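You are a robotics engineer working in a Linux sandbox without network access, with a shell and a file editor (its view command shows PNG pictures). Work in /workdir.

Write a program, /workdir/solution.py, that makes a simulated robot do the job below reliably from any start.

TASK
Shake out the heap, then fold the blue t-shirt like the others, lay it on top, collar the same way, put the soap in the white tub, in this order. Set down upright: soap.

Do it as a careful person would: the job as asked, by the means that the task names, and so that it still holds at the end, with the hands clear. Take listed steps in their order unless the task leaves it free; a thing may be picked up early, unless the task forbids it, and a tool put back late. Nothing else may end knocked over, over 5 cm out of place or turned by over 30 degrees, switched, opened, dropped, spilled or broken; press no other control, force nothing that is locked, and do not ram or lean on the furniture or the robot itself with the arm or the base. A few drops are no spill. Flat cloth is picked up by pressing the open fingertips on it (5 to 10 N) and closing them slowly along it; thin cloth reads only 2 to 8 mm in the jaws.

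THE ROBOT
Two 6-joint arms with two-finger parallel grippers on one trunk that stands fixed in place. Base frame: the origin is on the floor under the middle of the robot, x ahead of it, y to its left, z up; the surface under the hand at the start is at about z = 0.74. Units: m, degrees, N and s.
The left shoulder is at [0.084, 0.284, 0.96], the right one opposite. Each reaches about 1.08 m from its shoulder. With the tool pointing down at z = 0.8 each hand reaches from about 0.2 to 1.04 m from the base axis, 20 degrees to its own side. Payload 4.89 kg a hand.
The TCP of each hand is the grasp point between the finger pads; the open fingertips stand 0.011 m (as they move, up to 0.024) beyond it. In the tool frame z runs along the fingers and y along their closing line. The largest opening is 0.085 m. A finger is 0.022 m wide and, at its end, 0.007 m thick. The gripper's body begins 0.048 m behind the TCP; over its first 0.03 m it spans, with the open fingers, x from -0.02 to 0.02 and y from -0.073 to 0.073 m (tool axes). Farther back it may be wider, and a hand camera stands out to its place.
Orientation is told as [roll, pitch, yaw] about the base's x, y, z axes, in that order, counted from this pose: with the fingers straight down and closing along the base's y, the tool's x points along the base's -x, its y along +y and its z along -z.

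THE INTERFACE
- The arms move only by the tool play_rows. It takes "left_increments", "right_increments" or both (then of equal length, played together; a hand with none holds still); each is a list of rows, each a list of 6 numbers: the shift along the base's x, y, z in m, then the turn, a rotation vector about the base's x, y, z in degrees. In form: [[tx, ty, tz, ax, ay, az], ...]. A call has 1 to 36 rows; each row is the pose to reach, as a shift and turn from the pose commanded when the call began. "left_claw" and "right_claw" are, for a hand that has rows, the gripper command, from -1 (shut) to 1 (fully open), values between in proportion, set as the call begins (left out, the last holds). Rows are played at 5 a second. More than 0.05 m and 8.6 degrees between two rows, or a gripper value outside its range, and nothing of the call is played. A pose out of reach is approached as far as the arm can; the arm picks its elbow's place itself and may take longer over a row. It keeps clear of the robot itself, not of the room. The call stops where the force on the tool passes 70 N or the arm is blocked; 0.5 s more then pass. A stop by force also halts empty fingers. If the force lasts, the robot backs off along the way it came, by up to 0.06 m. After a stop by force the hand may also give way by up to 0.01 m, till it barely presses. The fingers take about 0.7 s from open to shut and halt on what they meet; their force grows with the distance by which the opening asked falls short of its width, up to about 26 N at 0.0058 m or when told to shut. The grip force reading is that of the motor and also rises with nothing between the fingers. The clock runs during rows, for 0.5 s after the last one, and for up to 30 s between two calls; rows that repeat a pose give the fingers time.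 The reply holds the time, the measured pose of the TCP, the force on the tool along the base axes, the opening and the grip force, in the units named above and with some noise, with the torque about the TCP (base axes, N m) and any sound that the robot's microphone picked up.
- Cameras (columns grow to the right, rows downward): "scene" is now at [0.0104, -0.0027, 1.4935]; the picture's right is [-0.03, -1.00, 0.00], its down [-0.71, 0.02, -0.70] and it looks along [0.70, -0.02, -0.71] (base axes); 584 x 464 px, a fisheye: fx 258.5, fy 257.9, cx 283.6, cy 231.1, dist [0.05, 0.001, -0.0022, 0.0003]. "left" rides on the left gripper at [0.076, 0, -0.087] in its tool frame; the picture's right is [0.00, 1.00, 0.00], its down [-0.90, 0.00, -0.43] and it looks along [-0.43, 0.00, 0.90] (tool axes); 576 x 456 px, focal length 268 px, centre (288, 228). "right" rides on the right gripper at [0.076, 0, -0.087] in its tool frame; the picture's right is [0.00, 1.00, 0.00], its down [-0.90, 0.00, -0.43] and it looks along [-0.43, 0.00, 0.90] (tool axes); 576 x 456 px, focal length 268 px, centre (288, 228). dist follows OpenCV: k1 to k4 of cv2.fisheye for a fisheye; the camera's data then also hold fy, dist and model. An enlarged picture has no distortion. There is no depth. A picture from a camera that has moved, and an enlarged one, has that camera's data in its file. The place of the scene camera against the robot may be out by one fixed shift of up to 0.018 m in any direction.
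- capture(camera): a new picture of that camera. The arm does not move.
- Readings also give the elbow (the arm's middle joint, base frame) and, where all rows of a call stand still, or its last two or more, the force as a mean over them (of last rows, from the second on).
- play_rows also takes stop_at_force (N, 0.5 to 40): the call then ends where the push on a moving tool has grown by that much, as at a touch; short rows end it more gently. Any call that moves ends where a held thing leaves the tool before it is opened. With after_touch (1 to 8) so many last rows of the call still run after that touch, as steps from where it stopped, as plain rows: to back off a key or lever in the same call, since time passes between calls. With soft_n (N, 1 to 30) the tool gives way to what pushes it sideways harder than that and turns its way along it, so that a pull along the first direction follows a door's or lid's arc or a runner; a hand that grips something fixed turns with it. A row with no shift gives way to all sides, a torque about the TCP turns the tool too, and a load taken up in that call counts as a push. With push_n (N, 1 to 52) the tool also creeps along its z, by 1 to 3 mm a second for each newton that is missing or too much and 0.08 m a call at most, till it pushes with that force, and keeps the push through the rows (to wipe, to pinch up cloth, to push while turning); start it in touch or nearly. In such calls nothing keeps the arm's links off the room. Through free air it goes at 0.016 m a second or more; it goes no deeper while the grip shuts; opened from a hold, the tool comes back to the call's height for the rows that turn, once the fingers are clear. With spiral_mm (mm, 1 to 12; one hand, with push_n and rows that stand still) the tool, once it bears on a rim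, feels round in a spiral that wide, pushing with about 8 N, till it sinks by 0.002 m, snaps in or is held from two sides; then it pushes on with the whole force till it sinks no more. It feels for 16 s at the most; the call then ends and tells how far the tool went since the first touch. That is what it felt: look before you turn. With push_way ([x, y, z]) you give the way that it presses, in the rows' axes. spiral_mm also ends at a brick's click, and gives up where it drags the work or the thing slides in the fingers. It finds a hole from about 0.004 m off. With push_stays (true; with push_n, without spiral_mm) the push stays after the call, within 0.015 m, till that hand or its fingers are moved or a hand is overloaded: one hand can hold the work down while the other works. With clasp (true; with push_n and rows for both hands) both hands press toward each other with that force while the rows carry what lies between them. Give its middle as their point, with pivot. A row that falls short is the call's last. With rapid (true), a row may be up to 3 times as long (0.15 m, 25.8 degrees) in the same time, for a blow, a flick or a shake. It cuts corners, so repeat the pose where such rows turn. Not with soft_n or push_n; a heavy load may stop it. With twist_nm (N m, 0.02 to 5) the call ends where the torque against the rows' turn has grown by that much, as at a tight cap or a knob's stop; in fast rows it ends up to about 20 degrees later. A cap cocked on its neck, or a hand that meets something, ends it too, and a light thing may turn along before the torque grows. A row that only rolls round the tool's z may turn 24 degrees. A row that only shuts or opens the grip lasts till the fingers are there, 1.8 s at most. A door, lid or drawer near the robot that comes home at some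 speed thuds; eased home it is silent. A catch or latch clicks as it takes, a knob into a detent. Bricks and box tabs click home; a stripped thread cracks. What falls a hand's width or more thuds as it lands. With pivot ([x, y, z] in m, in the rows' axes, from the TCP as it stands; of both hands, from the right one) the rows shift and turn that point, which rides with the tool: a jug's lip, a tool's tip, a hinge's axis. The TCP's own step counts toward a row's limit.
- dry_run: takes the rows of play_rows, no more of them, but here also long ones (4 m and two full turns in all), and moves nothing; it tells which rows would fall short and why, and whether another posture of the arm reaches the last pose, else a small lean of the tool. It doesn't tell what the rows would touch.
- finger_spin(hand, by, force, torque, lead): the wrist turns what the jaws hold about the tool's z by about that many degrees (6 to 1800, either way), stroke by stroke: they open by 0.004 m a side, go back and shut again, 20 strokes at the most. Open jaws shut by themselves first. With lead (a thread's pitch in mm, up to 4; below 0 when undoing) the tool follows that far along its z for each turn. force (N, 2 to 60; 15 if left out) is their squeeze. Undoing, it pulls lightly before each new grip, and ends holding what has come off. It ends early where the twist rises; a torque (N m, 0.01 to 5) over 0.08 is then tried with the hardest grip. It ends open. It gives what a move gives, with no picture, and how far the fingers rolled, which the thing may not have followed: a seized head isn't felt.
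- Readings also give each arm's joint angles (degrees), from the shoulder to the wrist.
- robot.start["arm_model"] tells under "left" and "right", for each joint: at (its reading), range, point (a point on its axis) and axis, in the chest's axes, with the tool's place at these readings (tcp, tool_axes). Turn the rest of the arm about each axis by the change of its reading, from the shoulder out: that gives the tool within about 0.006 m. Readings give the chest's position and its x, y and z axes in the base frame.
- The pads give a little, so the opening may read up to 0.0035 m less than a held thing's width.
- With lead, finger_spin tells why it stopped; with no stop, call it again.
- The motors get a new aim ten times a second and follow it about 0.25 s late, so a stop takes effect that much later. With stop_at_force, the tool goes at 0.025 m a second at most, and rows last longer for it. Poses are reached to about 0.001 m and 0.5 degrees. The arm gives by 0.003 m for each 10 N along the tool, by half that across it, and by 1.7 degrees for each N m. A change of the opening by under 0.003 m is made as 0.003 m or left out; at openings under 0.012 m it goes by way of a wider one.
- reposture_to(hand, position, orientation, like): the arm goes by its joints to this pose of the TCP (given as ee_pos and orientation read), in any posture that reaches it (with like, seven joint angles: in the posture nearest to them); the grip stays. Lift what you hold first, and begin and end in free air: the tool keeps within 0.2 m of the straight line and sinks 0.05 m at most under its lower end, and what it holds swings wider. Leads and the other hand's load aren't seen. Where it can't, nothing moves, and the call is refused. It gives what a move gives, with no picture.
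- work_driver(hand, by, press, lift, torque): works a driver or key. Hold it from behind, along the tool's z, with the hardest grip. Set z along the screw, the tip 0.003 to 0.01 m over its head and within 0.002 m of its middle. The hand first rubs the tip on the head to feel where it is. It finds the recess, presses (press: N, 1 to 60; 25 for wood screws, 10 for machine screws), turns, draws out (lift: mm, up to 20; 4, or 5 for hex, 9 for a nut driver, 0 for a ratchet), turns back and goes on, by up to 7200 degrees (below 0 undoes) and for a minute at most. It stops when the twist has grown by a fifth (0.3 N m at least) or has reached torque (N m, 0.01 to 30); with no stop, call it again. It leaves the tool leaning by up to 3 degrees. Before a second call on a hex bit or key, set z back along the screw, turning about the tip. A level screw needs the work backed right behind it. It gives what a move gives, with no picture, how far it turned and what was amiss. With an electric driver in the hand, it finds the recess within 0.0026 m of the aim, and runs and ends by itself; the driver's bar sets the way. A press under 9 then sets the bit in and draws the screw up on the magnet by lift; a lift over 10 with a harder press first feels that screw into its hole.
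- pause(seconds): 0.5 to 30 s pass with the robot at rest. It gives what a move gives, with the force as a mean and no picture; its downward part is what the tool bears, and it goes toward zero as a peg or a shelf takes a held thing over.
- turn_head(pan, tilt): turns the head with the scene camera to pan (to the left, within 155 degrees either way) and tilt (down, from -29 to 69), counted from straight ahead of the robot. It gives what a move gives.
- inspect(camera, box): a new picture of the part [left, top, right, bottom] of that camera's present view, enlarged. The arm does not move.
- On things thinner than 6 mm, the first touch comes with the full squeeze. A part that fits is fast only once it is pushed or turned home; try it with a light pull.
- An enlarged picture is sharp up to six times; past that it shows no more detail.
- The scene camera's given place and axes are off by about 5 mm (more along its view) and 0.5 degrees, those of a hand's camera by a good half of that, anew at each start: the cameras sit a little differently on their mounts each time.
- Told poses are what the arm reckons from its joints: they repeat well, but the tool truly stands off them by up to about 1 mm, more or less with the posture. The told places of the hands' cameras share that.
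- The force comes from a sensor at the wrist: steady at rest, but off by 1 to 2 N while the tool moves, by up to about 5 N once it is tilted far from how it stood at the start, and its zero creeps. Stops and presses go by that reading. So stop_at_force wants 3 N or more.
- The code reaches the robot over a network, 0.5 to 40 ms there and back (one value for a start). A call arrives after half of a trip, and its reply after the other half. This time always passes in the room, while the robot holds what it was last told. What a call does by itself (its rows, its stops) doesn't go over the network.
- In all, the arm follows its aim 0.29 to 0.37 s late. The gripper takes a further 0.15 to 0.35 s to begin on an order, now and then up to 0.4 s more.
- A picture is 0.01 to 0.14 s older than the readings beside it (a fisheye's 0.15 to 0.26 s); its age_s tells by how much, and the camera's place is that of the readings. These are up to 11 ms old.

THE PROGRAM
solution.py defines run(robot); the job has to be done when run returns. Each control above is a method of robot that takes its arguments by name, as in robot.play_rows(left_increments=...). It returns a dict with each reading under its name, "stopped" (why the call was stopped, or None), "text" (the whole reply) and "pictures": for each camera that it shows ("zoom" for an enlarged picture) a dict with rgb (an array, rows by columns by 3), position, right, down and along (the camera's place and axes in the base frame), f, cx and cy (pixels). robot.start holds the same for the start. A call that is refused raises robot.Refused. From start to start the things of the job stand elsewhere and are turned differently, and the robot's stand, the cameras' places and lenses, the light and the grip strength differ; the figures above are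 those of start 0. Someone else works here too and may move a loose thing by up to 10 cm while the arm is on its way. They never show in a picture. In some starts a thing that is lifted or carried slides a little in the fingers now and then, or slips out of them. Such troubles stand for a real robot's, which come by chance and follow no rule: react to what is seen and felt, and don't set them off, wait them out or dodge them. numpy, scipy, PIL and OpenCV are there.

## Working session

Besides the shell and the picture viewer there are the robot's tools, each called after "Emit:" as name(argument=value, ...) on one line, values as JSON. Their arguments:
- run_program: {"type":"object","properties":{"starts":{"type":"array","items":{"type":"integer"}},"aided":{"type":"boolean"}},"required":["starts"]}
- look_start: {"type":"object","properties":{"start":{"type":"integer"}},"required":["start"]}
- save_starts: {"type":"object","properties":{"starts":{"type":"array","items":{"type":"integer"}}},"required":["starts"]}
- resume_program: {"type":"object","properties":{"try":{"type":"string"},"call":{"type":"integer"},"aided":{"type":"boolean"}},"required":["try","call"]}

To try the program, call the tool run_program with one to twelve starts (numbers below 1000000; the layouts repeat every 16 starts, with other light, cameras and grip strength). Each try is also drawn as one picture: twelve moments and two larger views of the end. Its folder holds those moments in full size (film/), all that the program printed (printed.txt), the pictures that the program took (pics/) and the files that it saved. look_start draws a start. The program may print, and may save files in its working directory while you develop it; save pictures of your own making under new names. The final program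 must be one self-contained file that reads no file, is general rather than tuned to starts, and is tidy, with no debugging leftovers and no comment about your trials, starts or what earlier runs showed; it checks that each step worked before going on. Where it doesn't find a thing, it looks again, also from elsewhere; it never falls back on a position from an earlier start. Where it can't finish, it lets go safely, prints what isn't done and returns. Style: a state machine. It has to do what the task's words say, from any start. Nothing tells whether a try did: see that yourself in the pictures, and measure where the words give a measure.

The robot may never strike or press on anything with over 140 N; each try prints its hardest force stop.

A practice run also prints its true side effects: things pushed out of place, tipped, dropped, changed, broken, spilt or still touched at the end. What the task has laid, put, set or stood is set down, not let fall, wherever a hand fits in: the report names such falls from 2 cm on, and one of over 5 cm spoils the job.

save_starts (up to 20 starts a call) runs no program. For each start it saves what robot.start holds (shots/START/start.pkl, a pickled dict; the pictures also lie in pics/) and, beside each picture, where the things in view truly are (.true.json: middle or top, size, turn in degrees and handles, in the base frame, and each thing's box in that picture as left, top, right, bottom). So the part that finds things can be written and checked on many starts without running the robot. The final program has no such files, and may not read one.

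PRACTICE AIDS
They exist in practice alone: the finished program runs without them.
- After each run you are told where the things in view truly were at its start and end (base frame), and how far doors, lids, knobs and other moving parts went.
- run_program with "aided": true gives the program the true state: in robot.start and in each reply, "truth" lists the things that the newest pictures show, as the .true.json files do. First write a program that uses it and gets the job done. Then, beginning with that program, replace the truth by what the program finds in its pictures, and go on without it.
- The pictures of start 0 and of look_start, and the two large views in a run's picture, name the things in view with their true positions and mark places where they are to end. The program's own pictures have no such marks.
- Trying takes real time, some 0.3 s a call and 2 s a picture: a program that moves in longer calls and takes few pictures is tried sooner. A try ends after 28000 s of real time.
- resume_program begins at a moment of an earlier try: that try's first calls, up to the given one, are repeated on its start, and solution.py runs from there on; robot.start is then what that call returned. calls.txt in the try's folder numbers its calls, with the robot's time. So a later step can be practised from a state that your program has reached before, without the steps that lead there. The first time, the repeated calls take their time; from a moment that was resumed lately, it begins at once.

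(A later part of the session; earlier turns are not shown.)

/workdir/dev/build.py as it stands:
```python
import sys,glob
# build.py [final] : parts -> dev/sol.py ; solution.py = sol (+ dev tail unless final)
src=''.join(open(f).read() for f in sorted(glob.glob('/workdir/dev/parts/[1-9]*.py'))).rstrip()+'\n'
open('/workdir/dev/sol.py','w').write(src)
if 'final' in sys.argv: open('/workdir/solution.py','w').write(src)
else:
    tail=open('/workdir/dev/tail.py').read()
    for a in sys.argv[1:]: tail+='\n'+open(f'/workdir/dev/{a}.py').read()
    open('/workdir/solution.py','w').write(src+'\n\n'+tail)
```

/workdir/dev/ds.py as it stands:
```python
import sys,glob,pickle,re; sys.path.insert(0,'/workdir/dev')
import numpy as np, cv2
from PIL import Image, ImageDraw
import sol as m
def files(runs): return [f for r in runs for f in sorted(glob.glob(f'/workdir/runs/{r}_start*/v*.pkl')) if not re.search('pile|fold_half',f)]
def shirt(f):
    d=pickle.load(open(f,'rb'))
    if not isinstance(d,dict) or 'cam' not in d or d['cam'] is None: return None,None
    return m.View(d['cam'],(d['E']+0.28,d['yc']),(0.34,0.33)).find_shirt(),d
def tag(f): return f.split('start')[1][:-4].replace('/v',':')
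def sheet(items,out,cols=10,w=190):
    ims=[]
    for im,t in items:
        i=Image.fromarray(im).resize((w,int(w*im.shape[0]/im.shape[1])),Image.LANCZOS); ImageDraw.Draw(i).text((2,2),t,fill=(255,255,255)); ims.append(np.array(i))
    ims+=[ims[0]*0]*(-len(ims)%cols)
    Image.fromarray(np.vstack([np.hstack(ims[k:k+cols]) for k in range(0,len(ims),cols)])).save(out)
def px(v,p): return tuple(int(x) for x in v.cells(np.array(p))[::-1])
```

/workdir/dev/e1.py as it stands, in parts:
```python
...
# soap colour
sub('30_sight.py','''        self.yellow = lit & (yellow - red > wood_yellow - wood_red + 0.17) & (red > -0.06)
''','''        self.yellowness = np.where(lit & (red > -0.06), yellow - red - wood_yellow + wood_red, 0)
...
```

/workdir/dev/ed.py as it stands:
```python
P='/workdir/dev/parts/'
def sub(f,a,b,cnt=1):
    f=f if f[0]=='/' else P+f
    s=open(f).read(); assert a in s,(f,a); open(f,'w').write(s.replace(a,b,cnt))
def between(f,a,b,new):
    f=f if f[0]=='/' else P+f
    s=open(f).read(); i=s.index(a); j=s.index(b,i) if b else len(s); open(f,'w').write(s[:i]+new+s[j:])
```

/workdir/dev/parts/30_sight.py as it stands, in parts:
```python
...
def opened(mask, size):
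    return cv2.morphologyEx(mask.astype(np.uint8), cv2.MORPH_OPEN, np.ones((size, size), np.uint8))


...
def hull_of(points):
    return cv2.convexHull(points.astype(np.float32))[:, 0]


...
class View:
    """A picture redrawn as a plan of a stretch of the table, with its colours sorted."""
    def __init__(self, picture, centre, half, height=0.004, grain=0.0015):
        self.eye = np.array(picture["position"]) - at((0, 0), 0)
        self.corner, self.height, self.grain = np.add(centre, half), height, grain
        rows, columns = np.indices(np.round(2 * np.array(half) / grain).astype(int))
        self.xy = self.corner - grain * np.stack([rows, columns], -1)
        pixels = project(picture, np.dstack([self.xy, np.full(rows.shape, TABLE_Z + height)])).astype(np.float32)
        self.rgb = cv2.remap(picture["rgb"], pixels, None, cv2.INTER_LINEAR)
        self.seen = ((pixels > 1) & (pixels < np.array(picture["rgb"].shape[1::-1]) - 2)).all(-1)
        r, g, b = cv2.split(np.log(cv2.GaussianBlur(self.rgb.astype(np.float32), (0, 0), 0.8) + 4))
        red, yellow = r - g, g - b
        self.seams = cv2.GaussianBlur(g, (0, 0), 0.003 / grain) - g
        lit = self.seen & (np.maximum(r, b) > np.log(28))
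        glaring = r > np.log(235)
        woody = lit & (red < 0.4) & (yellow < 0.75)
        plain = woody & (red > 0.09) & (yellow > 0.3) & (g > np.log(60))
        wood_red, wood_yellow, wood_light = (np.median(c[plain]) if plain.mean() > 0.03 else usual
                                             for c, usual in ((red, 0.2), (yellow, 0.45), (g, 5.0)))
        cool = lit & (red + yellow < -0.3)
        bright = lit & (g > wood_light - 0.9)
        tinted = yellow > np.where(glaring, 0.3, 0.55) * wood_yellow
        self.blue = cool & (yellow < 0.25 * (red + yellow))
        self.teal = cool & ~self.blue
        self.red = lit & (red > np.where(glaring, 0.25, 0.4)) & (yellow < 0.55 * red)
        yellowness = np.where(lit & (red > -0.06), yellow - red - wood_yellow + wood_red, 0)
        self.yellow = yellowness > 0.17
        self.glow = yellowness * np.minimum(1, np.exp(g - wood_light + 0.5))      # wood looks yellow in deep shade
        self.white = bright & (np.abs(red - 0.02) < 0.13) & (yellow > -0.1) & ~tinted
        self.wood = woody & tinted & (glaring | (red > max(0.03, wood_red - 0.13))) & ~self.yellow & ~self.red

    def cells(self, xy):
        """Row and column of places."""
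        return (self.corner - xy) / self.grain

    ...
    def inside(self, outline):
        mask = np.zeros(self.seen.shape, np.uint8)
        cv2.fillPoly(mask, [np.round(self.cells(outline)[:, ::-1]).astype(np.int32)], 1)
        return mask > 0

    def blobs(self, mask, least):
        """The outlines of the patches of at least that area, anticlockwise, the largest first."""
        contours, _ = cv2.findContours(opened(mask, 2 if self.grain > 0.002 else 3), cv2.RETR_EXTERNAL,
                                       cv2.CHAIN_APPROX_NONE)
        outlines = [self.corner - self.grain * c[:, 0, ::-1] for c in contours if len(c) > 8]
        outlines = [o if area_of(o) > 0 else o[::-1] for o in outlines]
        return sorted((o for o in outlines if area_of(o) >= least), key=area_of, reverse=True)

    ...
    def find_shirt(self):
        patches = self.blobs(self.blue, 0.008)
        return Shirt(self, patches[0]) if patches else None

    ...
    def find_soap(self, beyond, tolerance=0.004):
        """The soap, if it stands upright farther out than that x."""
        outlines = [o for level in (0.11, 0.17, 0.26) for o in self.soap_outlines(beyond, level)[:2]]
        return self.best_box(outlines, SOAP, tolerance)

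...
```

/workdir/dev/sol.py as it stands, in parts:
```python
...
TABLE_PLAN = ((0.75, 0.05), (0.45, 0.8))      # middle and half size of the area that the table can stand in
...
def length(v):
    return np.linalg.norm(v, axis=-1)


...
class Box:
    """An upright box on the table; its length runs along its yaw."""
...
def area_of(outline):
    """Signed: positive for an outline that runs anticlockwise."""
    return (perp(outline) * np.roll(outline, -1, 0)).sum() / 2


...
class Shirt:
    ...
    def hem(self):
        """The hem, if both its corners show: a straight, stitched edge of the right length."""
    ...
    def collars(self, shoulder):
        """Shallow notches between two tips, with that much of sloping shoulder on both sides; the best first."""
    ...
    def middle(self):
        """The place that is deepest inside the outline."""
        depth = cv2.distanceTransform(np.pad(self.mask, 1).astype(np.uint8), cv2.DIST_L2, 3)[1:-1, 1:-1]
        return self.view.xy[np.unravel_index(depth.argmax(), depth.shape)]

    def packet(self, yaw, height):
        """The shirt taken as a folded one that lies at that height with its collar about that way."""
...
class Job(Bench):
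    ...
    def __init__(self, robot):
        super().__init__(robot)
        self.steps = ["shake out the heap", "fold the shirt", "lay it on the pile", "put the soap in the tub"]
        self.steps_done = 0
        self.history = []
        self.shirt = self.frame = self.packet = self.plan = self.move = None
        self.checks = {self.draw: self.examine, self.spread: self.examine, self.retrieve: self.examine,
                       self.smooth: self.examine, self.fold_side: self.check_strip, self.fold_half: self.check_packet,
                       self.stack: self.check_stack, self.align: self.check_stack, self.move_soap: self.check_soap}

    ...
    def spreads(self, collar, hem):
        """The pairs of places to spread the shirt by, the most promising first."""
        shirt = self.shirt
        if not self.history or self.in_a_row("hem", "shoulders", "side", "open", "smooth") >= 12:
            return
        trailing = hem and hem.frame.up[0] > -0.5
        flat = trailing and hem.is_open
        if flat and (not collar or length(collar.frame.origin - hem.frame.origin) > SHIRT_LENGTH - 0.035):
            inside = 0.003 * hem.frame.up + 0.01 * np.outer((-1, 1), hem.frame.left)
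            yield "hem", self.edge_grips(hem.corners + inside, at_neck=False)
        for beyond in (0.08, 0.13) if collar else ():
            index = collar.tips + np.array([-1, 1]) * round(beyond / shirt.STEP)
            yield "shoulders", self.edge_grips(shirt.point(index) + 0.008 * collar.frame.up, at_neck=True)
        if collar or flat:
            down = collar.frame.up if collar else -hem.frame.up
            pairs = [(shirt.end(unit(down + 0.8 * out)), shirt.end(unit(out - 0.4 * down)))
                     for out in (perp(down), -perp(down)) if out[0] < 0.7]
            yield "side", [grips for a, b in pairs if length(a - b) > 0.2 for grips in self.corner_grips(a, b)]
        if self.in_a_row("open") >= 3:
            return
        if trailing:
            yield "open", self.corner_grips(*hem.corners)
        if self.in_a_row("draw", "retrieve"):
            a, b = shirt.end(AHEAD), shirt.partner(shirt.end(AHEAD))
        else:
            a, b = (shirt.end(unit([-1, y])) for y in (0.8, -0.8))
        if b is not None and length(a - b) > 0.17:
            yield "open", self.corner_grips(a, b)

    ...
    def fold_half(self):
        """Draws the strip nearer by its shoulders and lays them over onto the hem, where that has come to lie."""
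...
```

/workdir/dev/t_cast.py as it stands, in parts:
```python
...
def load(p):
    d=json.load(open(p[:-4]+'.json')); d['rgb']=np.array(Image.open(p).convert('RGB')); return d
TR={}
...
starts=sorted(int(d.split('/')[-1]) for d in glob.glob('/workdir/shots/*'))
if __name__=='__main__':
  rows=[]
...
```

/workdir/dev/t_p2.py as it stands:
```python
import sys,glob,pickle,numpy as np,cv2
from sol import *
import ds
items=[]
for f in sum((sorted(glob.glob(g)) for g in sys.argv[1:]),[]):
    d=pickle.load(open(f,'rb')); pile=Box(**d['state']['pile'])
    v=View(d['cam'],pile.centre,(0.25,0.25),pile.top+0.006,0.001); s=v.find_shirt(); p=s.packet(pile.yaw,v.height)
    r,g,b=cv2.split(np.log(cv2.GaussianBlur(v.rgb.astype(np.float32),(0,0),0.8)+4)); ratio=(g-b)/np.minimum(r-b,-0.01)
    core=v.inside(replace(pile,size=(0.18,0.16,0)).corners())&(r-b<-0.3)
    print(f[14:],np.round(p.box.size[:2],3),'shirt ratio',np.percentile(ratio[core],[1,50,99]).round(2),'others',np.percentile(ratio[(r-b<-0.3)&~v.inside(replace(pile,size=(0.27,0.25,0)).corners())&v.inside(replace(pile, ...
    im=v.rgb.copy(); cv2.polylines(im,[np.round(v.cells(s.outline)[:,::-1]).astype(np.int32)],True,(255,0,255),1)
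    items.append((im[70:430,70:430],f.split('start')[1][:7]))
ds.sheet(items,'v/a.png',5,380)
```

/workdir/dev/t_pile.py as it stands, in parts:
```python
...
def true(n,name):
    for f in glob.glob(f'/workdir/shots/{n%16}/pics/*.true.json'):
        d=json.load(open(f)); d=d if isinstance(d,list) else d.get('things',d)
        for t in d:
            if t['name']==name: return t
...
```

```bash
cd /workdir/dev; python3 - <<'E'
from ed import *
sub('30_sight.py','''        self.blue = cool & (yellow < 0.25 * (red + yellow))
''','''        deep = cool & (yellow < 0.38 * (red + yellow))
        tint = np.median(yellow[deep]) if deep.any() else -0.3
        self.blue = cool & (yellow < 0.25 * (red + yellow)) & ((yellow < 0.55 * tint) | (b > np.log(225)))
''')
E
python3 build.py x7; python3 t_p2.py '../runs/044_start41[45]/v*_pile.pkl' '../runs/036_start*/v*_pile.pkl'
```

```text
art414/v11_pile.pkl [0.238 0.212] shirt ratio [0.41 0.43 0.49] others [0.12 0.17 0.2  0.26 0.28]
art414/v24_pile.pkl [0.239 0.207] shirt ratio [0.42 0.43 0.49] others [0.13 0.17 0.2  0.26 0.28]
art415/v25_pile.pkl [0.242 0.209] shirt ratio [0.47 0.49 0.6 ] others [0.22 0.24 0.29 0.36 0.38]
art210/v11_pile.pkl [0.239 0.213] shirt ratio [0.44 0.45 0.51] others [0.05 0.11 0.14 0.16 0.17]
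art211/v10_pile.pkl [0.223 0.217] shirt ratio [0.35 0.37 0.41] others [-0.18 -0.1  -0.03 -0.    0.01]
art211/v21_pile.pkl [0.232 0.208] shirt ratio [0.35 0.37 0.4 ] others [-0.19 -0.09 -0.03 -0.    0.01]
art212/v16_pile.pkl [0.238 0.218] shirt ratio [0.42 0.43 0.49] others [0.09 0.13 0.17 0.19 0.2 ]
art213/v11_pile.pkl [0.238 0.22 ] shirt ratio [0.4  0.41 0.44] others [-0.08  0.02  0.05  0.07  0.07]
art216/v12_pile.pkl [0.231 0.21 ] shirt ratio [0.43 0.45 0.52] others [0.06 0.13 0.17 0.2  0.23]
art218/v10_pile.pkl [0.247 0.223] shirt ratio [0.44 0.45 0.52] others [0.14 0.17 0.22 0.44 0.59]
art218/v21_pile.pkl [0.242 0.218] shirt ratio [0.44 0.45 0.52] others [0.14 0.17 0.21 0.25 0.27]
art219/v14_pile.pkl [0.237 0.224] shirt ratio [0.43 0.45 0.51] others [0.07 0.13 0.15 0.19 0.21]
art220/v13_pile.pkl [0.233 0.207] shirt ratio [0.43 0.44 0.5 ] others [0.08 0.14 0.17 0.22 0.23]
art221/v12_pile.pkl [0.23  0.217] shirt ratio [0.41 0.43 0.47] others [-0.09 -0.02  0.03  0.05  0.07]
art222/v12_pile.pkl [0.231 0.216] shirt ratio [0.4  0.42 0.45] others [-0.02  0.06  0.1   0.11  0.12]
art223/v12_pile.pkl [0.233 0.222] shirt ratio [0.42 0.44 0.48] others [-0.05  0.03  0.07  0.08  0.09]
```

View /workdir/dev/v/a.png

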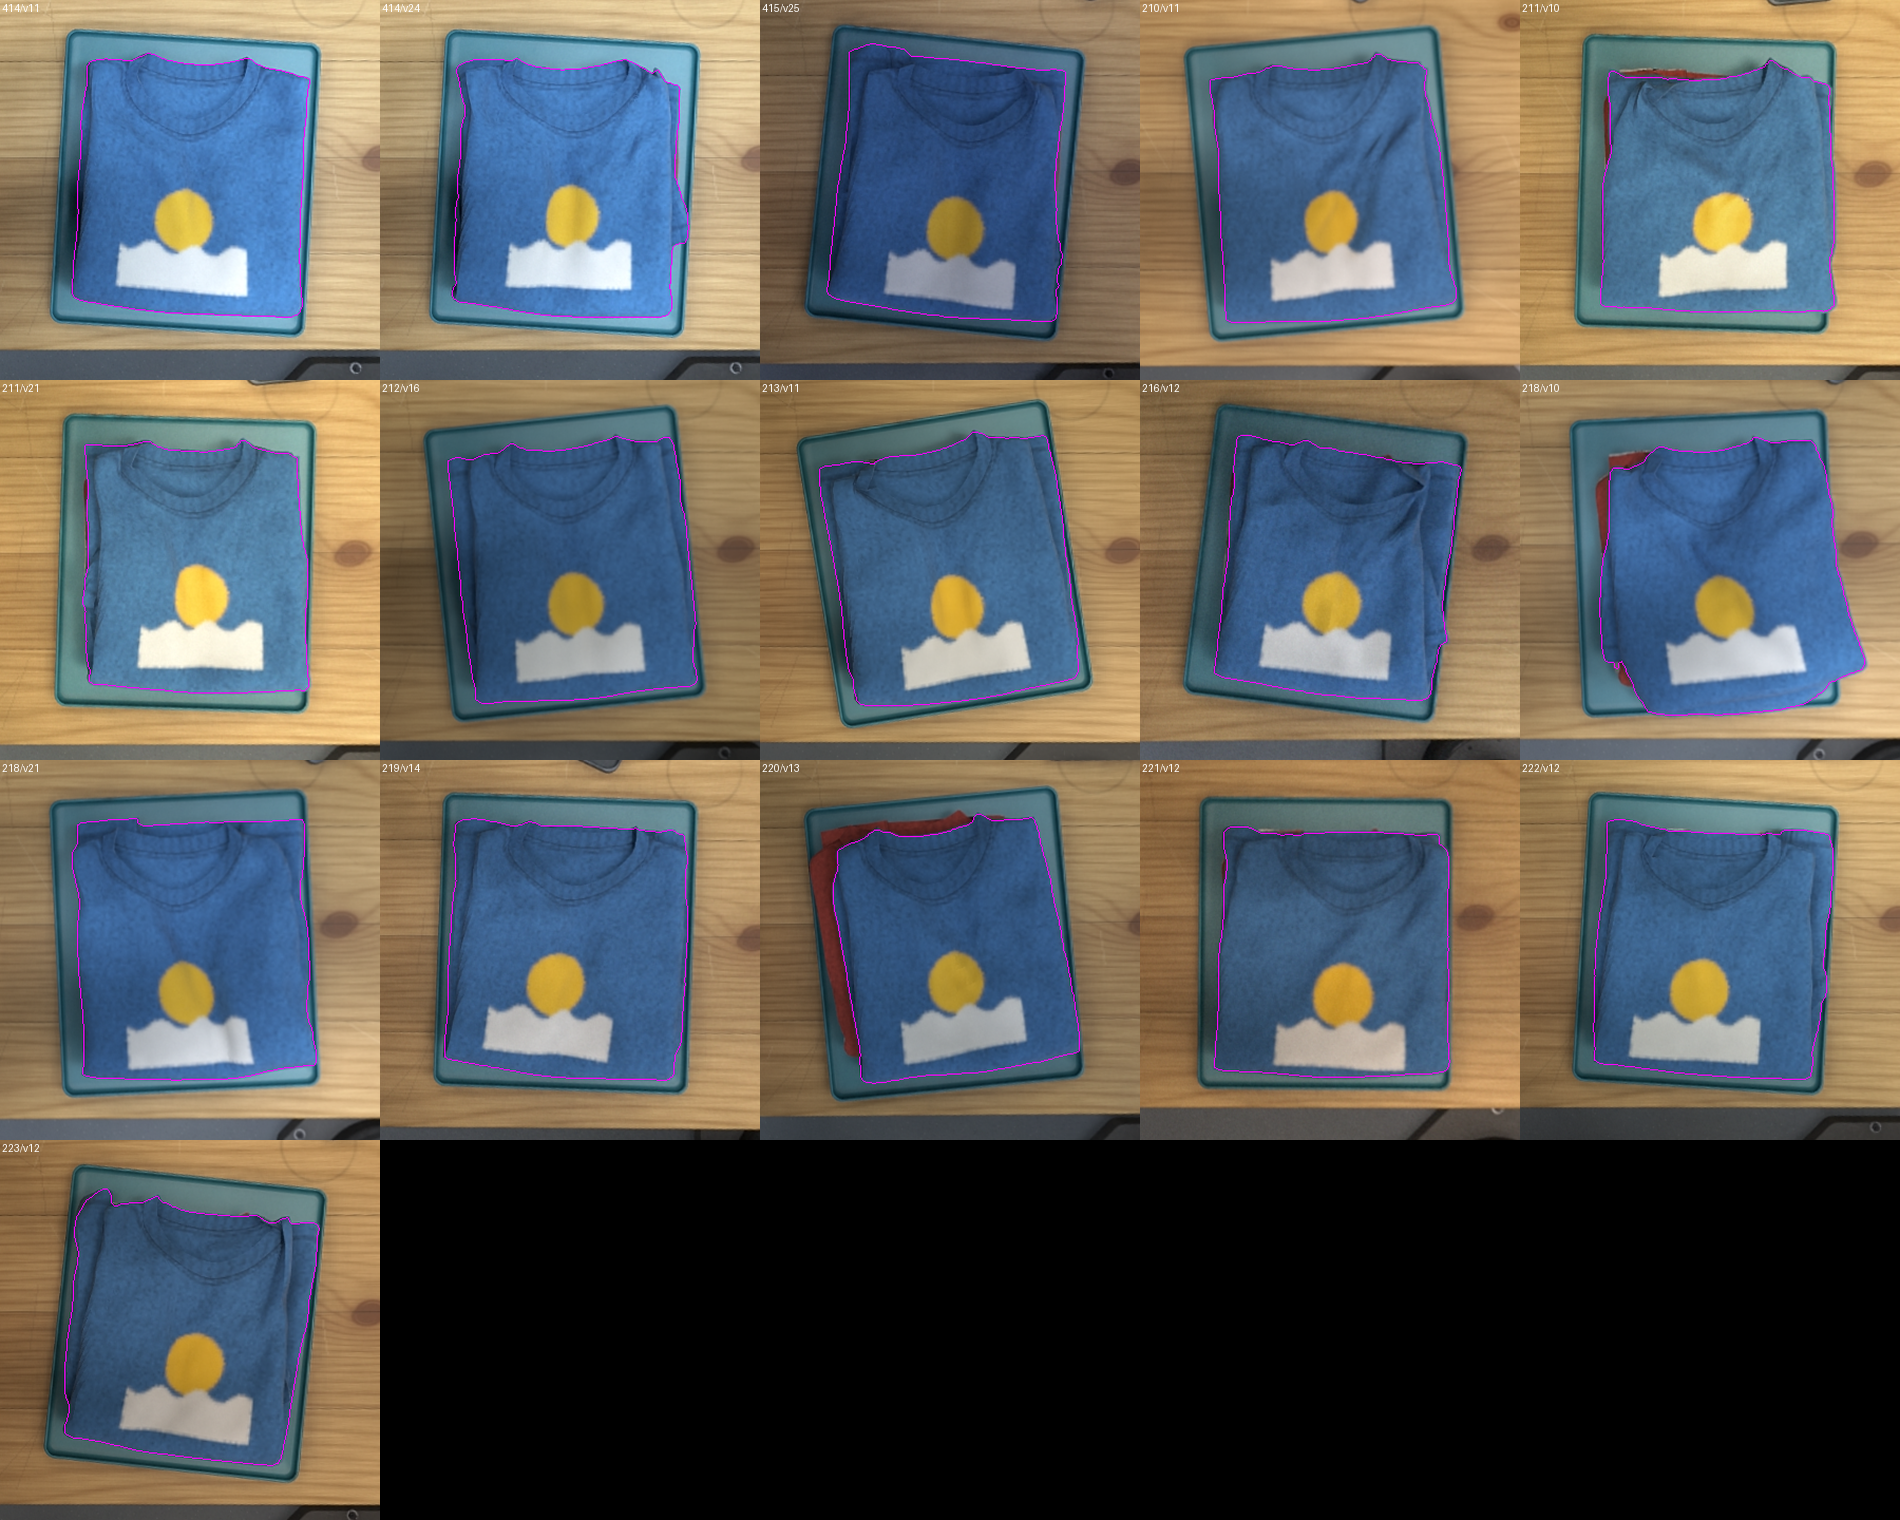

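```bash
cd /workdir/dev; python3 - <<'E'
from ed import *
sub('30_sight.py','deep = cool & (yellow < 0.38 * (red + yellow))','deep = cool & (yellow < 0.33 * (red + yellow))')
E
python3 build.py x7; cat > t_all.py <<'E'
from t_cast import *
from multiprocessing import Pool
def work(n):
    T=TR[n%16]; c=lambda k:np.array(T[k]['centre'][:2]); out=[]; ok=[]
    for cam in ('scene','left','right'):
        p=load(f'/workdir/shots/{n}/pics/000_{cam}.png'); S={t['name']:t for t in json.load(open(f'/workdir/shots/{n}/pics/000_{cam}.true.json'))['things']}
        def whole(k,m=4):
            if k not in S: return False
            b=S[k]['box']; h,w=p['rgb'].shape[:2]; return b[0]>m and b[1]>m and b[2]<w-m and b[3]<h-m-(130 if cam!='scene' else 0)
        v=View(p,*TABLE_PLAN,grain=0.003)
        for k,f,tol in (('folded red t-shirt',v.find_pile,0.035),('white tub',v.find_tub,0.035)):
            b=f()
            if b is None:
                if whole(k): out.append(f'{cam[0]}:no {k[:9]}')
            elif length(b.centre-c(k))>tol: out.append(f'{cam[0]}:WRONG {k[:9]} {length(b.centre-c(k)):.3f}')
        s=v.find_shirt()
        if whole('blue t-shirt') and (s is None or length(s.middle()-c('blue t-shirt'))>0.09): out.append(f'{cam[0]}:SHIRT {s and s.middle().round(2)}')
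        if cam=='left' and whole('soap'):
            b=View(p,c('soap'),(0.2,0.2),grain=0.002).find_soap(0.5)
            if b is None or length(b.centre-c('soap'))>0.015: out.append(f'l:soap {b and length(b.centre-c("soap")).round(3)}')
    return n,out
with Pool(2) as P:
    R=P.map(work,starts)
for l in range(16):
    print(l,len([n for n in starts if n%16==l]),[(n,o) for n,o in R if o and n%16==l])
E
python3 t_all.py | cut -c1-700
```

```text
multiprocessing.pool.RemoteTraceback: 
"""
Traceback (most recent call last):
  File "/workdir/dev/t_all.py", line 14, in work
    if whole(k): out.append(f'{cam[0]}:no {k[:9]}')
       ~~~~~^^^
  File "/workdir/dev/t_all.py", line 9, in whole
    b=S[k]['box']; h,w=p['rgb'].shape[:2]; return b[0]>m and b[1]>m and b[2]<w-m and b[3]<h-m-(130 if cam!='scene' else 0)
      ~~~~^^^^^^^
KeyError: 'box'
"""

The above exception was the direct cause of the following exception:

Traceback (most recent call last):
  File "/workdir/dev/t_all.py", line 23, in <module>
    R=P.map(work,starts)
KeyError: 'box'
```

```bash
cd /workdir/dev; sed -i "s/if k not in S: return False/if k not in S or 'box' not in S[k]: return False/" t_all.py; python3 t_all.py | cut -c1-600
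```

```text
0 10 [(544, ['s:WRONG white tub 0.035'])]
1 10 [(1, ['r:WRONG white tub 0.048']), (17, ['l:soap None']), (129, ['r:WRONG white tub 0.047'])]
2 9 []
3 9 []
4 10 [(516, ['s:no white tub'])]
5 10 [(101, ['s:SHIRT [ 0.83 -0.03]']), (133, ['s:SHIRT [ 0.82 -0.03]']), (533, ['s:SHIRT [ 0.82 -0.04]']), (565, ['s:SHIRT [ 0.82 -0.02]'])]
6 10 [(102, ['s:WRONG folded re 0.041'])]
7 10 [(23, ['s:no white tub'])]
8 10 [(120, ['s:WRONG folded re 0.039', 'l:soap None'])]
9 10 []
10 10 []
11 10 [(507, ['s:WRONG folded re 0.035']), (555, ['l:soap 0.026'])]
12 9 [(556, ['s:SHIRT [0.88 0.15]'])]
13 9 []
14 10 [(30, ['s:SHIRT [0.88 0.04]']), (126, ['s:SHIRT [0.87 0.03]']), (510, ['s:SHIRT [0.86 0.04]']), (558, ['s:SHIRT [0.87 0.01]'])]
15 10 []
```

```bash
cd /workdir/dev; cat > t_aug.py <<'E'
import sys,glob,pickle,numpy as np,cv2
from sol import *
from multiprocessing import Pool
def wood(v):
    r,g,b=cv2.split(np.log(v.rgb.astype(np.float32)+4)); return [np.median(c[v.wood]) for c in (r-g,g-b,g)]
CASTS=[(0.12,0.27,4.7),(0.26,0.28,5.0),(0.1,0.55,4.7),(0.29,0.55,5.0),(0.12,0.3,5.4),(0.2,0.52,5.4),(0.2,0.43,4.55)]
def work(f):
    d=pickle.load(open(f,'rb')); pile=Box(**d['state']['pile']); tag=f.split('start')[1][:-4]
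    mk=(lambda p:View(p,pile.centre,(0.25,0.25),pile.top+0.006,0.001)) if 'pile' in f else (lambda p:View(p,(d['E']+0.28,d['yc']),(0.34,0.33)))
    def desc(v):
        s=v.find_shirt()
        if s is None: return {}
        o=dict(area=area_of(s.outline),pr=bool(s.shows_print))
        if 'pile' in f or 'fold_half' in f:
            p=s.packet(0,0.012); o.update(size=np.array(p.box.size[:2]),out=p.sticks_out,sun=p.sun if p.sun is not None else np.zeros(2))
        else: o.update(col=bool(s.collars(0.08 if 'side' not in f else 0.01)),hem=s.hem() is not None)
        return o
    v=mk(d['cam']); w=wood(v); base=desc(v); out=[]
    if w[2]>5.3: return []
    for k,c in enumerate(CASTS):
        dg=c[2]-w[2]; gain=np.exp([dg+c[0]-w[0],dg,dg-(c[1]-w[1])])
        o=desc(mk({**d['cam'],'rgb':np.clip(d['cam']['rgb']*gain,0,255).astype(np.uint8)}))
        bad=[n for n,t in dict(area=0.004,pr=0,size=0.005,out=0.004,sun=0.004,col=0,hem=0).items() if n in base and (n not in o or np.abs(np.subtract(o[n],base[n],dtype=float)).max()>t)]
        out.append((k,tag,bad,{n:(np.round(base[n],3),np.round(o.get(n,-1),3)) for n in bad}))
    return out
if __name__=='__main__':
    fs=[f for f in sorted(glob.glob('/workdir/runs/044_start*/v*.pkl')) if any(k in f for k in ('pile','fold_half','hem','smooth','shoulders','fold_side'))]
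    with Pool(2) as P: R=sum(P.map(work,fs[::2]),[])
    for k,c in enumerate(CASTS):
        r=[x for x in R if x[0]==k]; print(c,len(r),'bad',sum(bool(x[2]) for x in r))
        for x in [x for x in r if x[2]][:7]: print('    ',x[1],' '.join(f'{n}:{a}->{b}' for n,(a,b) in x[3].items()))
E
python3 t_aug.py
```

```text
multiprocessing.pool.RemoteTraceback: 
"""
Traceback (most recent call last):
  File "/workdir/dev/t_aug.py", line 24, in work
    out.append((k,tag,bad,{n:(np.round(base[n],3),np.round(o.get(n,-1),3)) for n in bad}))
                              ~~~~~~~~^^^^^^^^^^^
numpy._core._exceptions._UFuncOutputCastingError: Cannot cast ufunc 'multiply' output from dtype('float64') to dtype('bool') with casting rule 'same_kind'
"""

The above exception was the direct cause of the following exception:

Traceback (most recent call last):
  File "/workdir/dev/t_aug.py", line 28, in <module>
    with Pool(2) as P: R=sum(P.map(work,fs[::2]),[])
                             ~~~~~^^^^^^^^^^^^^^
numpy._core._exceptions._UFuncOutputCastingError: Cannot cast ufunc 'multiply' output from dtype('float64') to dtype('bool') with casting rule 'same_kind'
```

```bash
cd /workdir/dev; sed -i 's/np.round(base\[n\],3),np.round(o.get(n,-1),3)/np.round(1.0*base[n],3),np.round(1.0*o.get(n,-1),3)/' t_aug.py; python3 t_aug.py
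```

```text
(0.12, 0.27, 4.7) 60 bad 9
     400/v08_fold_side hem:0.0->1.0
     401/v05_hem pr:0.0->1.0 col:1.0->0.0
     401/v07_fold_side col:1.0->0.0
     406/v07_fold_side hem:0.0->1.0
     407/v14_hem pr:1.0->0.0
     409/v07_smooth pr:0.0->1.0
     410/v08_fold_half size:[0.224 0.219]->[0.219 0.218]
(0.26, 0.28, 5.0) 60 bad 5
     400/v08_fold_side hem:0.0->1.0
     406/v07_fold_side hem:0.0->1.0
     407/v14_hem pr:1.0->0.0
     410/v08_fold_half size:[0.224 0.219]->[0.219 0.218]
     411/v11_fold_half size:[0.234 0.204]->[0.226 0.203]
(0.1, 0.55, 4.7) 60 bad 34
     400/v08_fold_side area:0.131->0.126
     400/v10_fold_half size:[0.231 0.214]->[0.226 0.209]
     403/v11_pile size:[0.25  0.251]->[0.238 0.237] out:0.007->0.018
     404/v13_pile area:0.046->0.026 pr:1.0->0.0 size:[0.232 0.227]->[0.152 0.173] out:0.023->0.068 sun:[0.651 0.396]->[0. 0.]
     404/v28_fold_side area:0.13->0.112 hem:1.0->0.0
     406/v07_fold_side area:0.131->0.112
     406/v09_fold_half area:0.048->0.033 pr:1.0->0.0 size:[0.226 0.208]->[0.172 0.194] out:0.006->0.045 sun:[0.569 0.127]->[0. 0.]
(0.29, 0.55, 5.0) 60 bad 3
     407/v14_hem pr:1.0->0.0
     411/v11_fold_half area:0.048->0.042 size:[0.234 0.204]->[0.204 0.197] out:0.009->0.029
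     414/v11_pile area:0.05->0.033 size:[0.255 0.228]->[0.149 0.164] out:0.006->0.066
(0.12, 0.3, 5.4) 60 bad 11
     403/v07_hem pr:0.0->1.0
     403/v11_pile size:[0.25  0.251]->[0.275 0.248]
     404/v13_pile size:[0.232 0.227]->[0.254 0.228] out:0.023->0.011
     406/v07_fold_side pr:0.0->1.0 col:1.0->0.0 hem:0.0->1.0
     407/v14_hem pr:1.0->0.0
     409/v11_pile size:[0.249 0.23 ]->[0.267 0.23 ] out:0.009->0.014
     410/v33_pile size:[0.251 0.247]->[0.261 0.247]
(0.2, 0.52, 5.4) 60 bad 2
     407/v14_hem pr:1.0->0.0
     414/v11_pile area:0.05->0.027 pr:1.0->0.0 size:[0.255 0.228]->[0.172 0.166] out:0.006->0.048 sun:[0.636 0.463]->[0. 0.]
(0.2, 0.43, 4.55) 60 bad 1
     407/v14_hem pr:1.0->0.0
```

```bash
cd /workdir/dev; python3 - <<'E'
from ed import *
between('30_sight.py','        deep = cool & (yellow <','        self.teal =','''        greenish = 0.56 * yellow - 0.44 * red
        deep = cool & (greenish < 0.08)
        like_deep = [c < (np.median(c[deep]) if deep.any() else -1) + 0.13 for c in (yellow, greenish)]
        self.blue = cool & np.where(b > np.log(225), greenish < 0.13, like_deep[0] & like_deep[1])
''')
sub('30_sight.py','plain = woody & (red > 0.09) & (yellow > 0.3) & (g > np.log(60))','plain = woody & (red > 0.07) & (yellow > 0.22) & (g > np.log(60)) & ~glaring')
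E
python3 build.py x7; python3 t_aug.py; sed -i "s/^    return cool,{.*/    return cool,{'new':v.blue}/; /^       'C.6'/d" t_cast2.py; python3 t_cast2.py
```

```text
(0.12, 0.27, 4.7) 60 bad 7
     403/v07_hem pr:0.0->1.0
     410/v08_fold_half area:0.049->0.045 size:[0.224 0.218]->[0.216 0.216] out:0.006->0.01
     411/v07_hem pr:0.0->1.0
     411/v11_fold_half area:0.048->0.042 size:[0.233 0.203]->[0.224 0.201]
     411/v18_hem pr:0.0->1.0
     411/v20_smooth pr:0.0->1.0
     415/v21_smooth pr:0.0->1.0
(0.26, 0.28, 5.0) 60 bad 2
     410/v08_fold_half area:0.049->0.045 size:[0.224 0.218]->[0.216 0.216] out:0.006->0.01
     411/v11_fold_half area:0.048->0.043 size:[0.233 0.203]->[0.222 0.201] out:0.008->0.013
(0.1, 0.55, 4.7) 60 bad 3
     414/v05_shoulders area:0.15->0.074 pr:1.0->0.0 hem:1.0->0.0
     414/v11_pile area:0.049->-1.0 pr:1.0->-1.0 size:[0.254 0.227]->-1.0 out:0.006->-1.0 sun:[0.636 0.463]->-1.0
     414/v23_fold_half area:0.047->-1.0 pr:1.0->-1.0 size:[0.231 0.204]->-1.0 out:0.005->-1.0 sun:[0.634 0.082]->-1.0
(0.29, 0.55, 5.0) 60 bad 1
     411/v11_fold_half area:0.048->0.042 size:[0.233 0.203]->[0.211 0.199] out:0.008->0.022
(0.12, 0.3, 5.4) 60 bad 12
     403/v07_hem pr:0.0->1.0
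     403/v11_pile size:[0.25 0.25]->[0.273 0.247]
     404/v07_shoulders area:0.143->0.134
     404/v09_smooth area:0.168->0.162
     404/v13_pile area:0.045->0.052 size:[0.232 0.227]->[0.272 0.229] out:0.023->0.01
     406/v07_fold_side area:0.13->0.126
     409/v11_pile size:[0.248 0.229]->[0.267 0.228] out:0.009->0.015
(0.2, 0.52, 5.4) 60 bad 0
(0.2, 0.43, 4.55) 60 bad 0
new 
  tray [(0.16, '218/v10P'), (0.035, '27s'), (0.031, '539s'), (0.021, '404/v13P'), (0.009, '414s'), (0.009, '16l'), (0.003, '530l'), (0.0, '9s'), (0.0, '9l')] 
  shirt [(0.042, '508r'), (0.028, '134l'), (0.025, '545l'), (0.024, '124r'), (0.023, '14r'), (0.02, '568l'), (0.019, '126r'), (0.017, '553l'), (0.017, '502l')]
```

```bash
cd /workdir/dev; cat > t_aug2.py <<'E'
from t_aug import *
import ds
items=[]
for tag,k in [('410/v08_fold_half',None),('410/v24_fold_half',None),('411/v11_fold_half',None),('411/v11_fold_half',3),('403/v07_hem',0),('411/v07_hem',0),('415/v21_smooth',0),('407/v14_hem',None),('404/v07_shoulders',4),('414/v05_shoulders',2)]:
    f=f'/workdir/runs/044_start{tag}.pkl'; d=pickle.load(open(f,'rb')); mk=lambda p:View(p,(d['E']+0.28,d['yc']),(0.34,0.33))
    v=mk(d['cam'])
    if k is not None:
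        w=wood(v); c=CASTS[k]; dg=c[2]-w[2]; gain=np.exp([dg+c[0]-w[0],dg,dg-(c[1]-w[1])]); v=mk({**d['cam'],'rgb':np.clip(d['cam']['rgb']*gain,0,255).astype(np.uint8)})
    s=v.find_shirt(); im=v.rgb.copy()
    for m,col in ((v.white,(255,0,0)),(v.yellow,(0,255,0))): cv2.drawContours(im,cv2.findContours(opened(m,3),cv2.RETR_LIST,cv2.CHAIN_APPROX_NONE)[0],-1,col,1)
    cv2.polylines(im,[np.round(v.cells(s.outline)[:,::-1]).astype(np.int32)],True,(255,0,255),1)
    items.append((im,tag+' %s'%k))
ds.sheet(items,'v/a.png',4,470)
E
python3 t_aug2.py
```

```text
(no output)
```

View /workdir/dev/v/a.png

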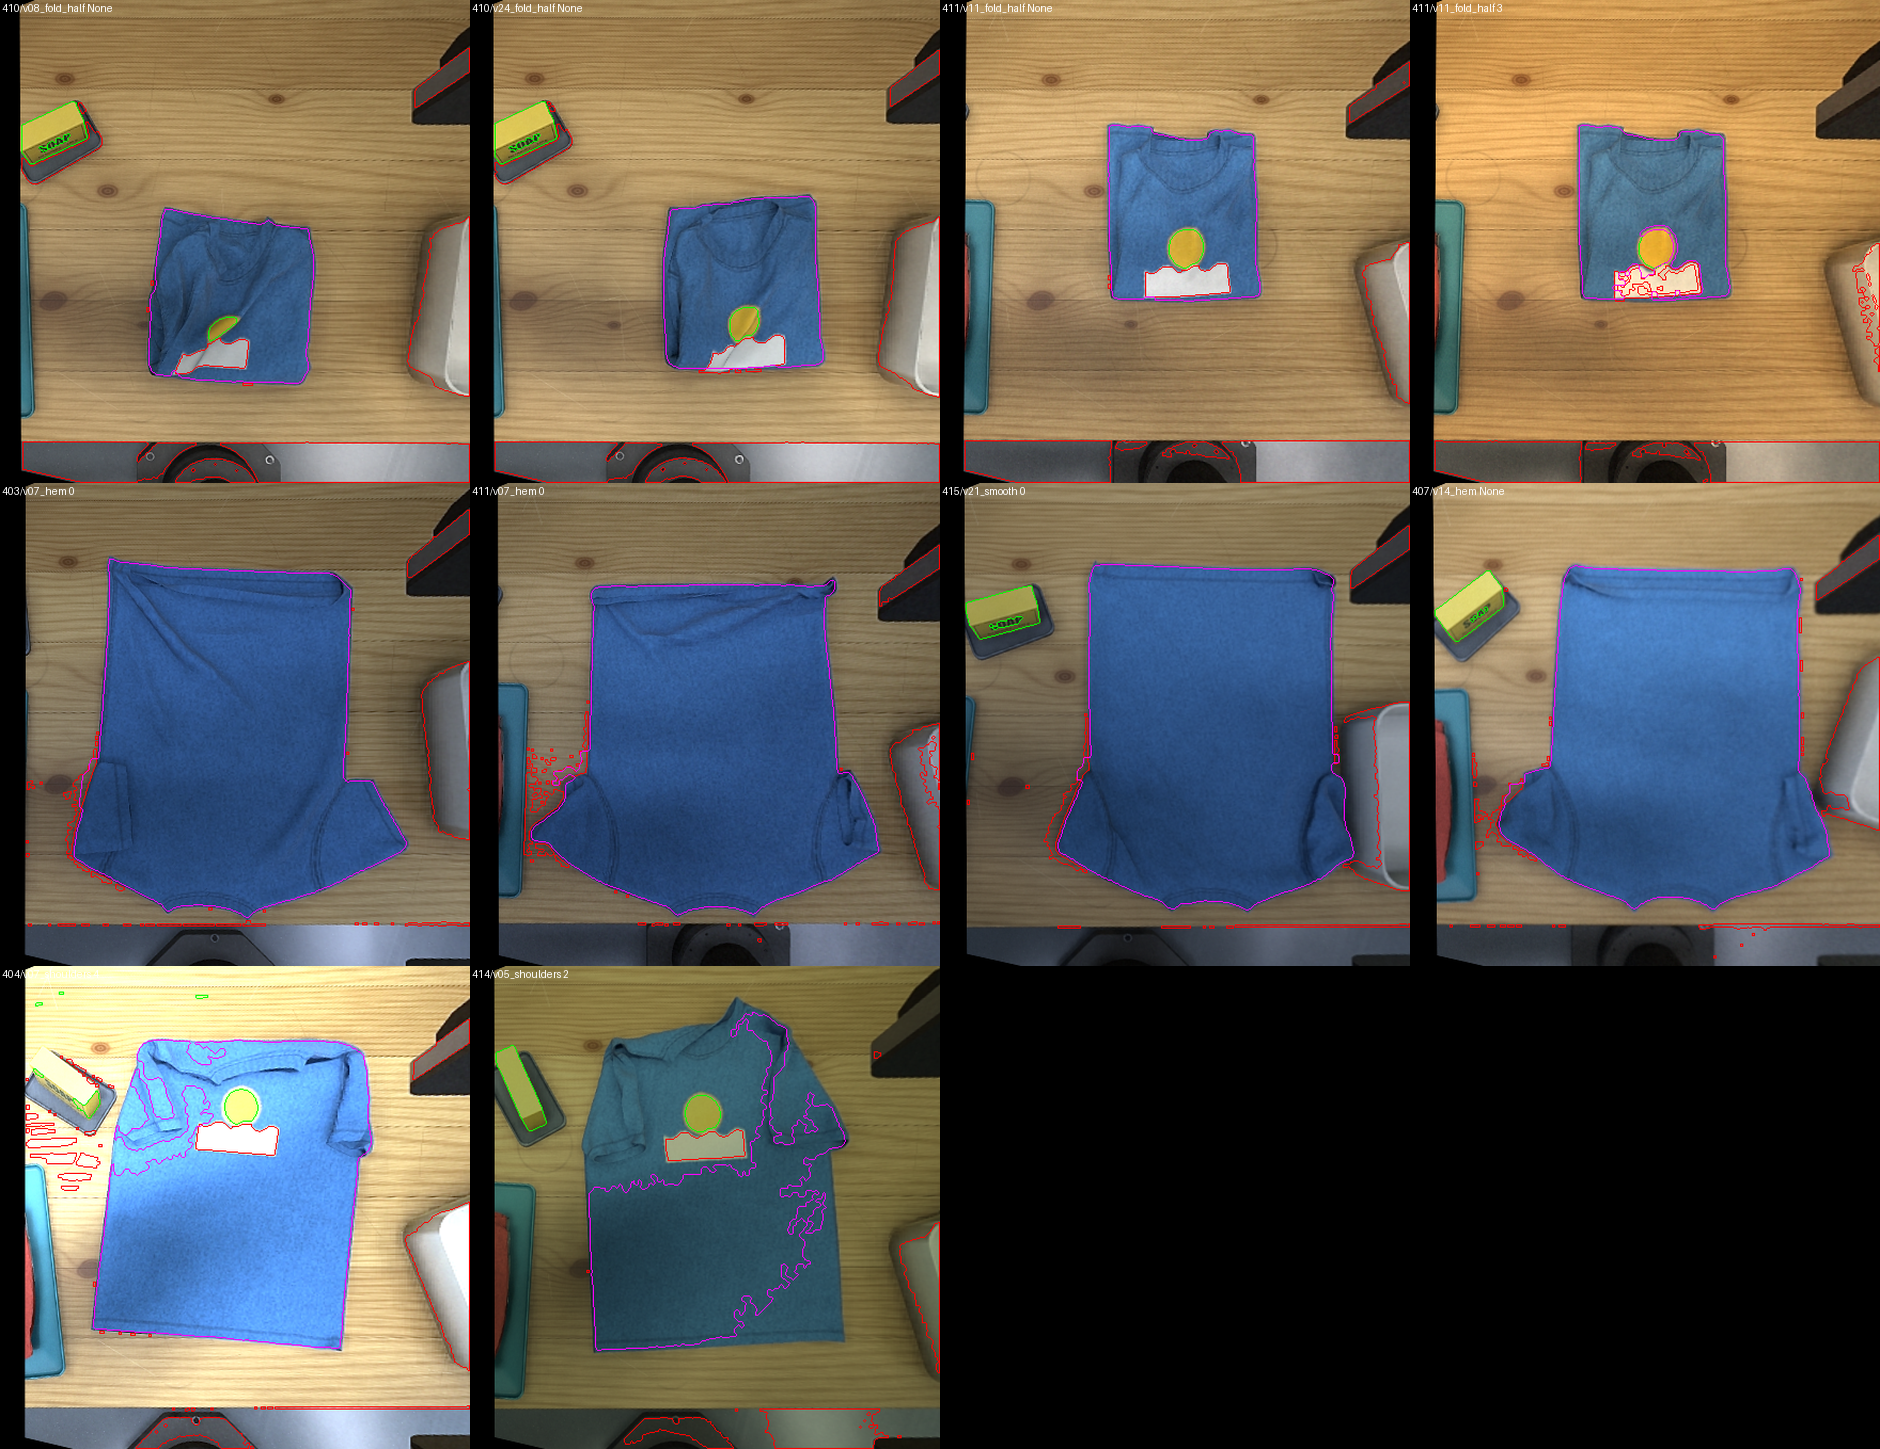

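```bash
cd /workdir/dev; cat > t_white.py <<'E'
from t_aug import *
rows=[]
for f in sorted(glob.glob('/workdir/runs/0[34][0-9]_start*/v*fold_half.pkl')+glob.glob('/workdir/runs/0[34][0-9]_start*/v*shoulders.pkl')):
    d=pickle.load(open(f,'rb'))
    if 'E' not in d or d['cam'] is None: continue
    v=View(d['cam'],(d['E']+0.28,d['yc']),(0.34,0.33)); bl=v.blobs(v.blue,0.008)
    if not bl: continue
    r,g,b=cv2.split(np.log(cv2.GaussianBlur(v.rgb.astype(np.float32),(0,0),0.8)+4)); red,yel=r-g,g-b
    m=cv2.erode((v.inside(bl[0])&~v.blue&~v.teal&(yel<0.28)&(g>4.3)).astype(np.uint8),np.ones((5,5)))>0
    if m.sum()<200: continue
    plain=v.seen&(red<0.4)&(yel<0.75)&(red > 0.07) & (yel > 0.22) & (g > np.log(60)) & (r<np.log(235))
    w=[np.median(c[plain]) for c in (red,yel,g)]
    near=(cv2.dilate(v.inside(bl[0]).astype(np.uint8),np.ones((41,41)))>0)&~(cv2.dilate(v.inside(hull_of(bl[0])).astype(np.uint8),np.ones((7,7)))>0)&(v.xy[...,0]>d['E']+0.01)&(abs(v.xy[...,1]-d['yc'])<0.19)&(red>0.03)&(yel>0.03)
    rows.append((int(f.split('start')[1].split('/')[0]),plain.mean(),*w,*np.percentile(red[m],[5,95]),*np.percentile(yel[m],[5,95]),np.percentile(g[m],5)-w[2],np.percentile(yel[near],3) if near.any() else 1))
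rows=np.array(rows); np.set_printoptions(precision=2,suppress=True,linewidth=200)
_,i=np.unique(rows[:,0],return_index=True); u=rows[i]
print('n plain wood(red yel g) print red5,95 yel5,95 dg  woodnear3'); print(u[np.argsort(u[:,3])])
E
python3 t_white.py
```

```text
n plain wood(red yel g) print red5,95 yel5,95 dg  woodnear3
[[415.     0.39   0.19   0.29   4.86  -0.02  -0.01  -0.09  -0.08   0.52   0.2 ]
 [407.     0.35   0.15   0.32   5.01  -0.05  -0.04  -0.07  -0.04   0.36   0.19]
 [414.     0.41   0.13   0.32   5.06  -0.04  -0.01  -0.03  -0.     0.4    0.22]
 [ 60.     0.68   0.11   0.34   5.18  -0.08  -0.05  -0.02  -0.01   0.21   0.25]
 [218.     0.45   0.18   0.36   4.93  -0.03  -0.01  -0.03   0.     0.58   0.26]
 [410.     0.44   0.18   0.37   4.85  -0.02  -0.01  -0.01   0.01   0.47   0.29]
 [216.     0.42   0.21   0.39   4.7   -0.01   0.01  -0.02   0.     0.51   0.27]
 [220.     0.45   0.19   0.39   4.86  -0.03  -0.01  -0.03  -0.01   0.45   0.31]
 [ 53.     0.69   0.19   0.39   4.9   -0.02  -0.01  -0.01   0.02   0.24   0.28]
 [411.     0.46   0.2    0.4    4.98  -0.01   0.01  -0.01   0.     0.52   0.31]
 [412.     0.46   0.22   0.4    4.81   0.01   0.03   0.01   0.04   0.46   0.32]
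 [219.     0.46   0.22   0.4    4.94  -0.     0.02  -0.01   0.01   0.52   0.31]
 [212.     0.45   0.19   0.41   4.75  -0.04  -0.02  -0.02   0.01   0.39   0.29]
 [ 57.     0.63   0.14   0.41   4.85  -0.08  -0.06  -0.01   0.01   0.29   0.27]
 [222.     0.36   0.2    0.42   5.09  -0.01   0.    -0.     0.     0.46   0.33]
 [401.     0.66   0.17   0.42   4.9   -0.04  -0.03   0.01   0.04   0.28   0.31]
 [400.     0.42   0.2    0.42   4.93  -0.02   0.    -0.     0.02   0.47   0.33]
 [409.     0.37   0.22   0.42   4.82  -0.01   0.01  -0.01   0.02   0.49   0.32]
 [210.     0.39   0.24   0.42   4.97   0.01   0.04  -0.01   0.03   0.47   0.33]
 [ 48.     0.66   0.19   0.43   4.89  -0.03  -0.01   0.02   0.06   0.26   0.32]
 [403.     0.7    0.24   0.44   4.78   0.01   0.04   0.02   0.06   0.29   0.31]
 [404.     0.44   0.27   0.45   4.89   0.03   0.06   0.01   0.04   0.52   0.33]
 [406.     0.42   0.21   0.45   4.96  -0.01   0.01   0.02   0.05   0.36   0.33]
 [223.     0.45   0.26   0.46   4.96   0.02   0.05   0.02   0.06   0.49   0.35]
 [213.     0.46   0.22   0.46   4.91   0.     0.02   0.04   0.07   0.5    0.35]
 [214.     0.4    0.23   0.47   4.82  -0.01   0.02   0.02   0.05   0.39   0.33]
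 [211.     0.68   0.23   0.49   5.09   0.     0.03   0.06   0.1    0.26   0.38]]
```

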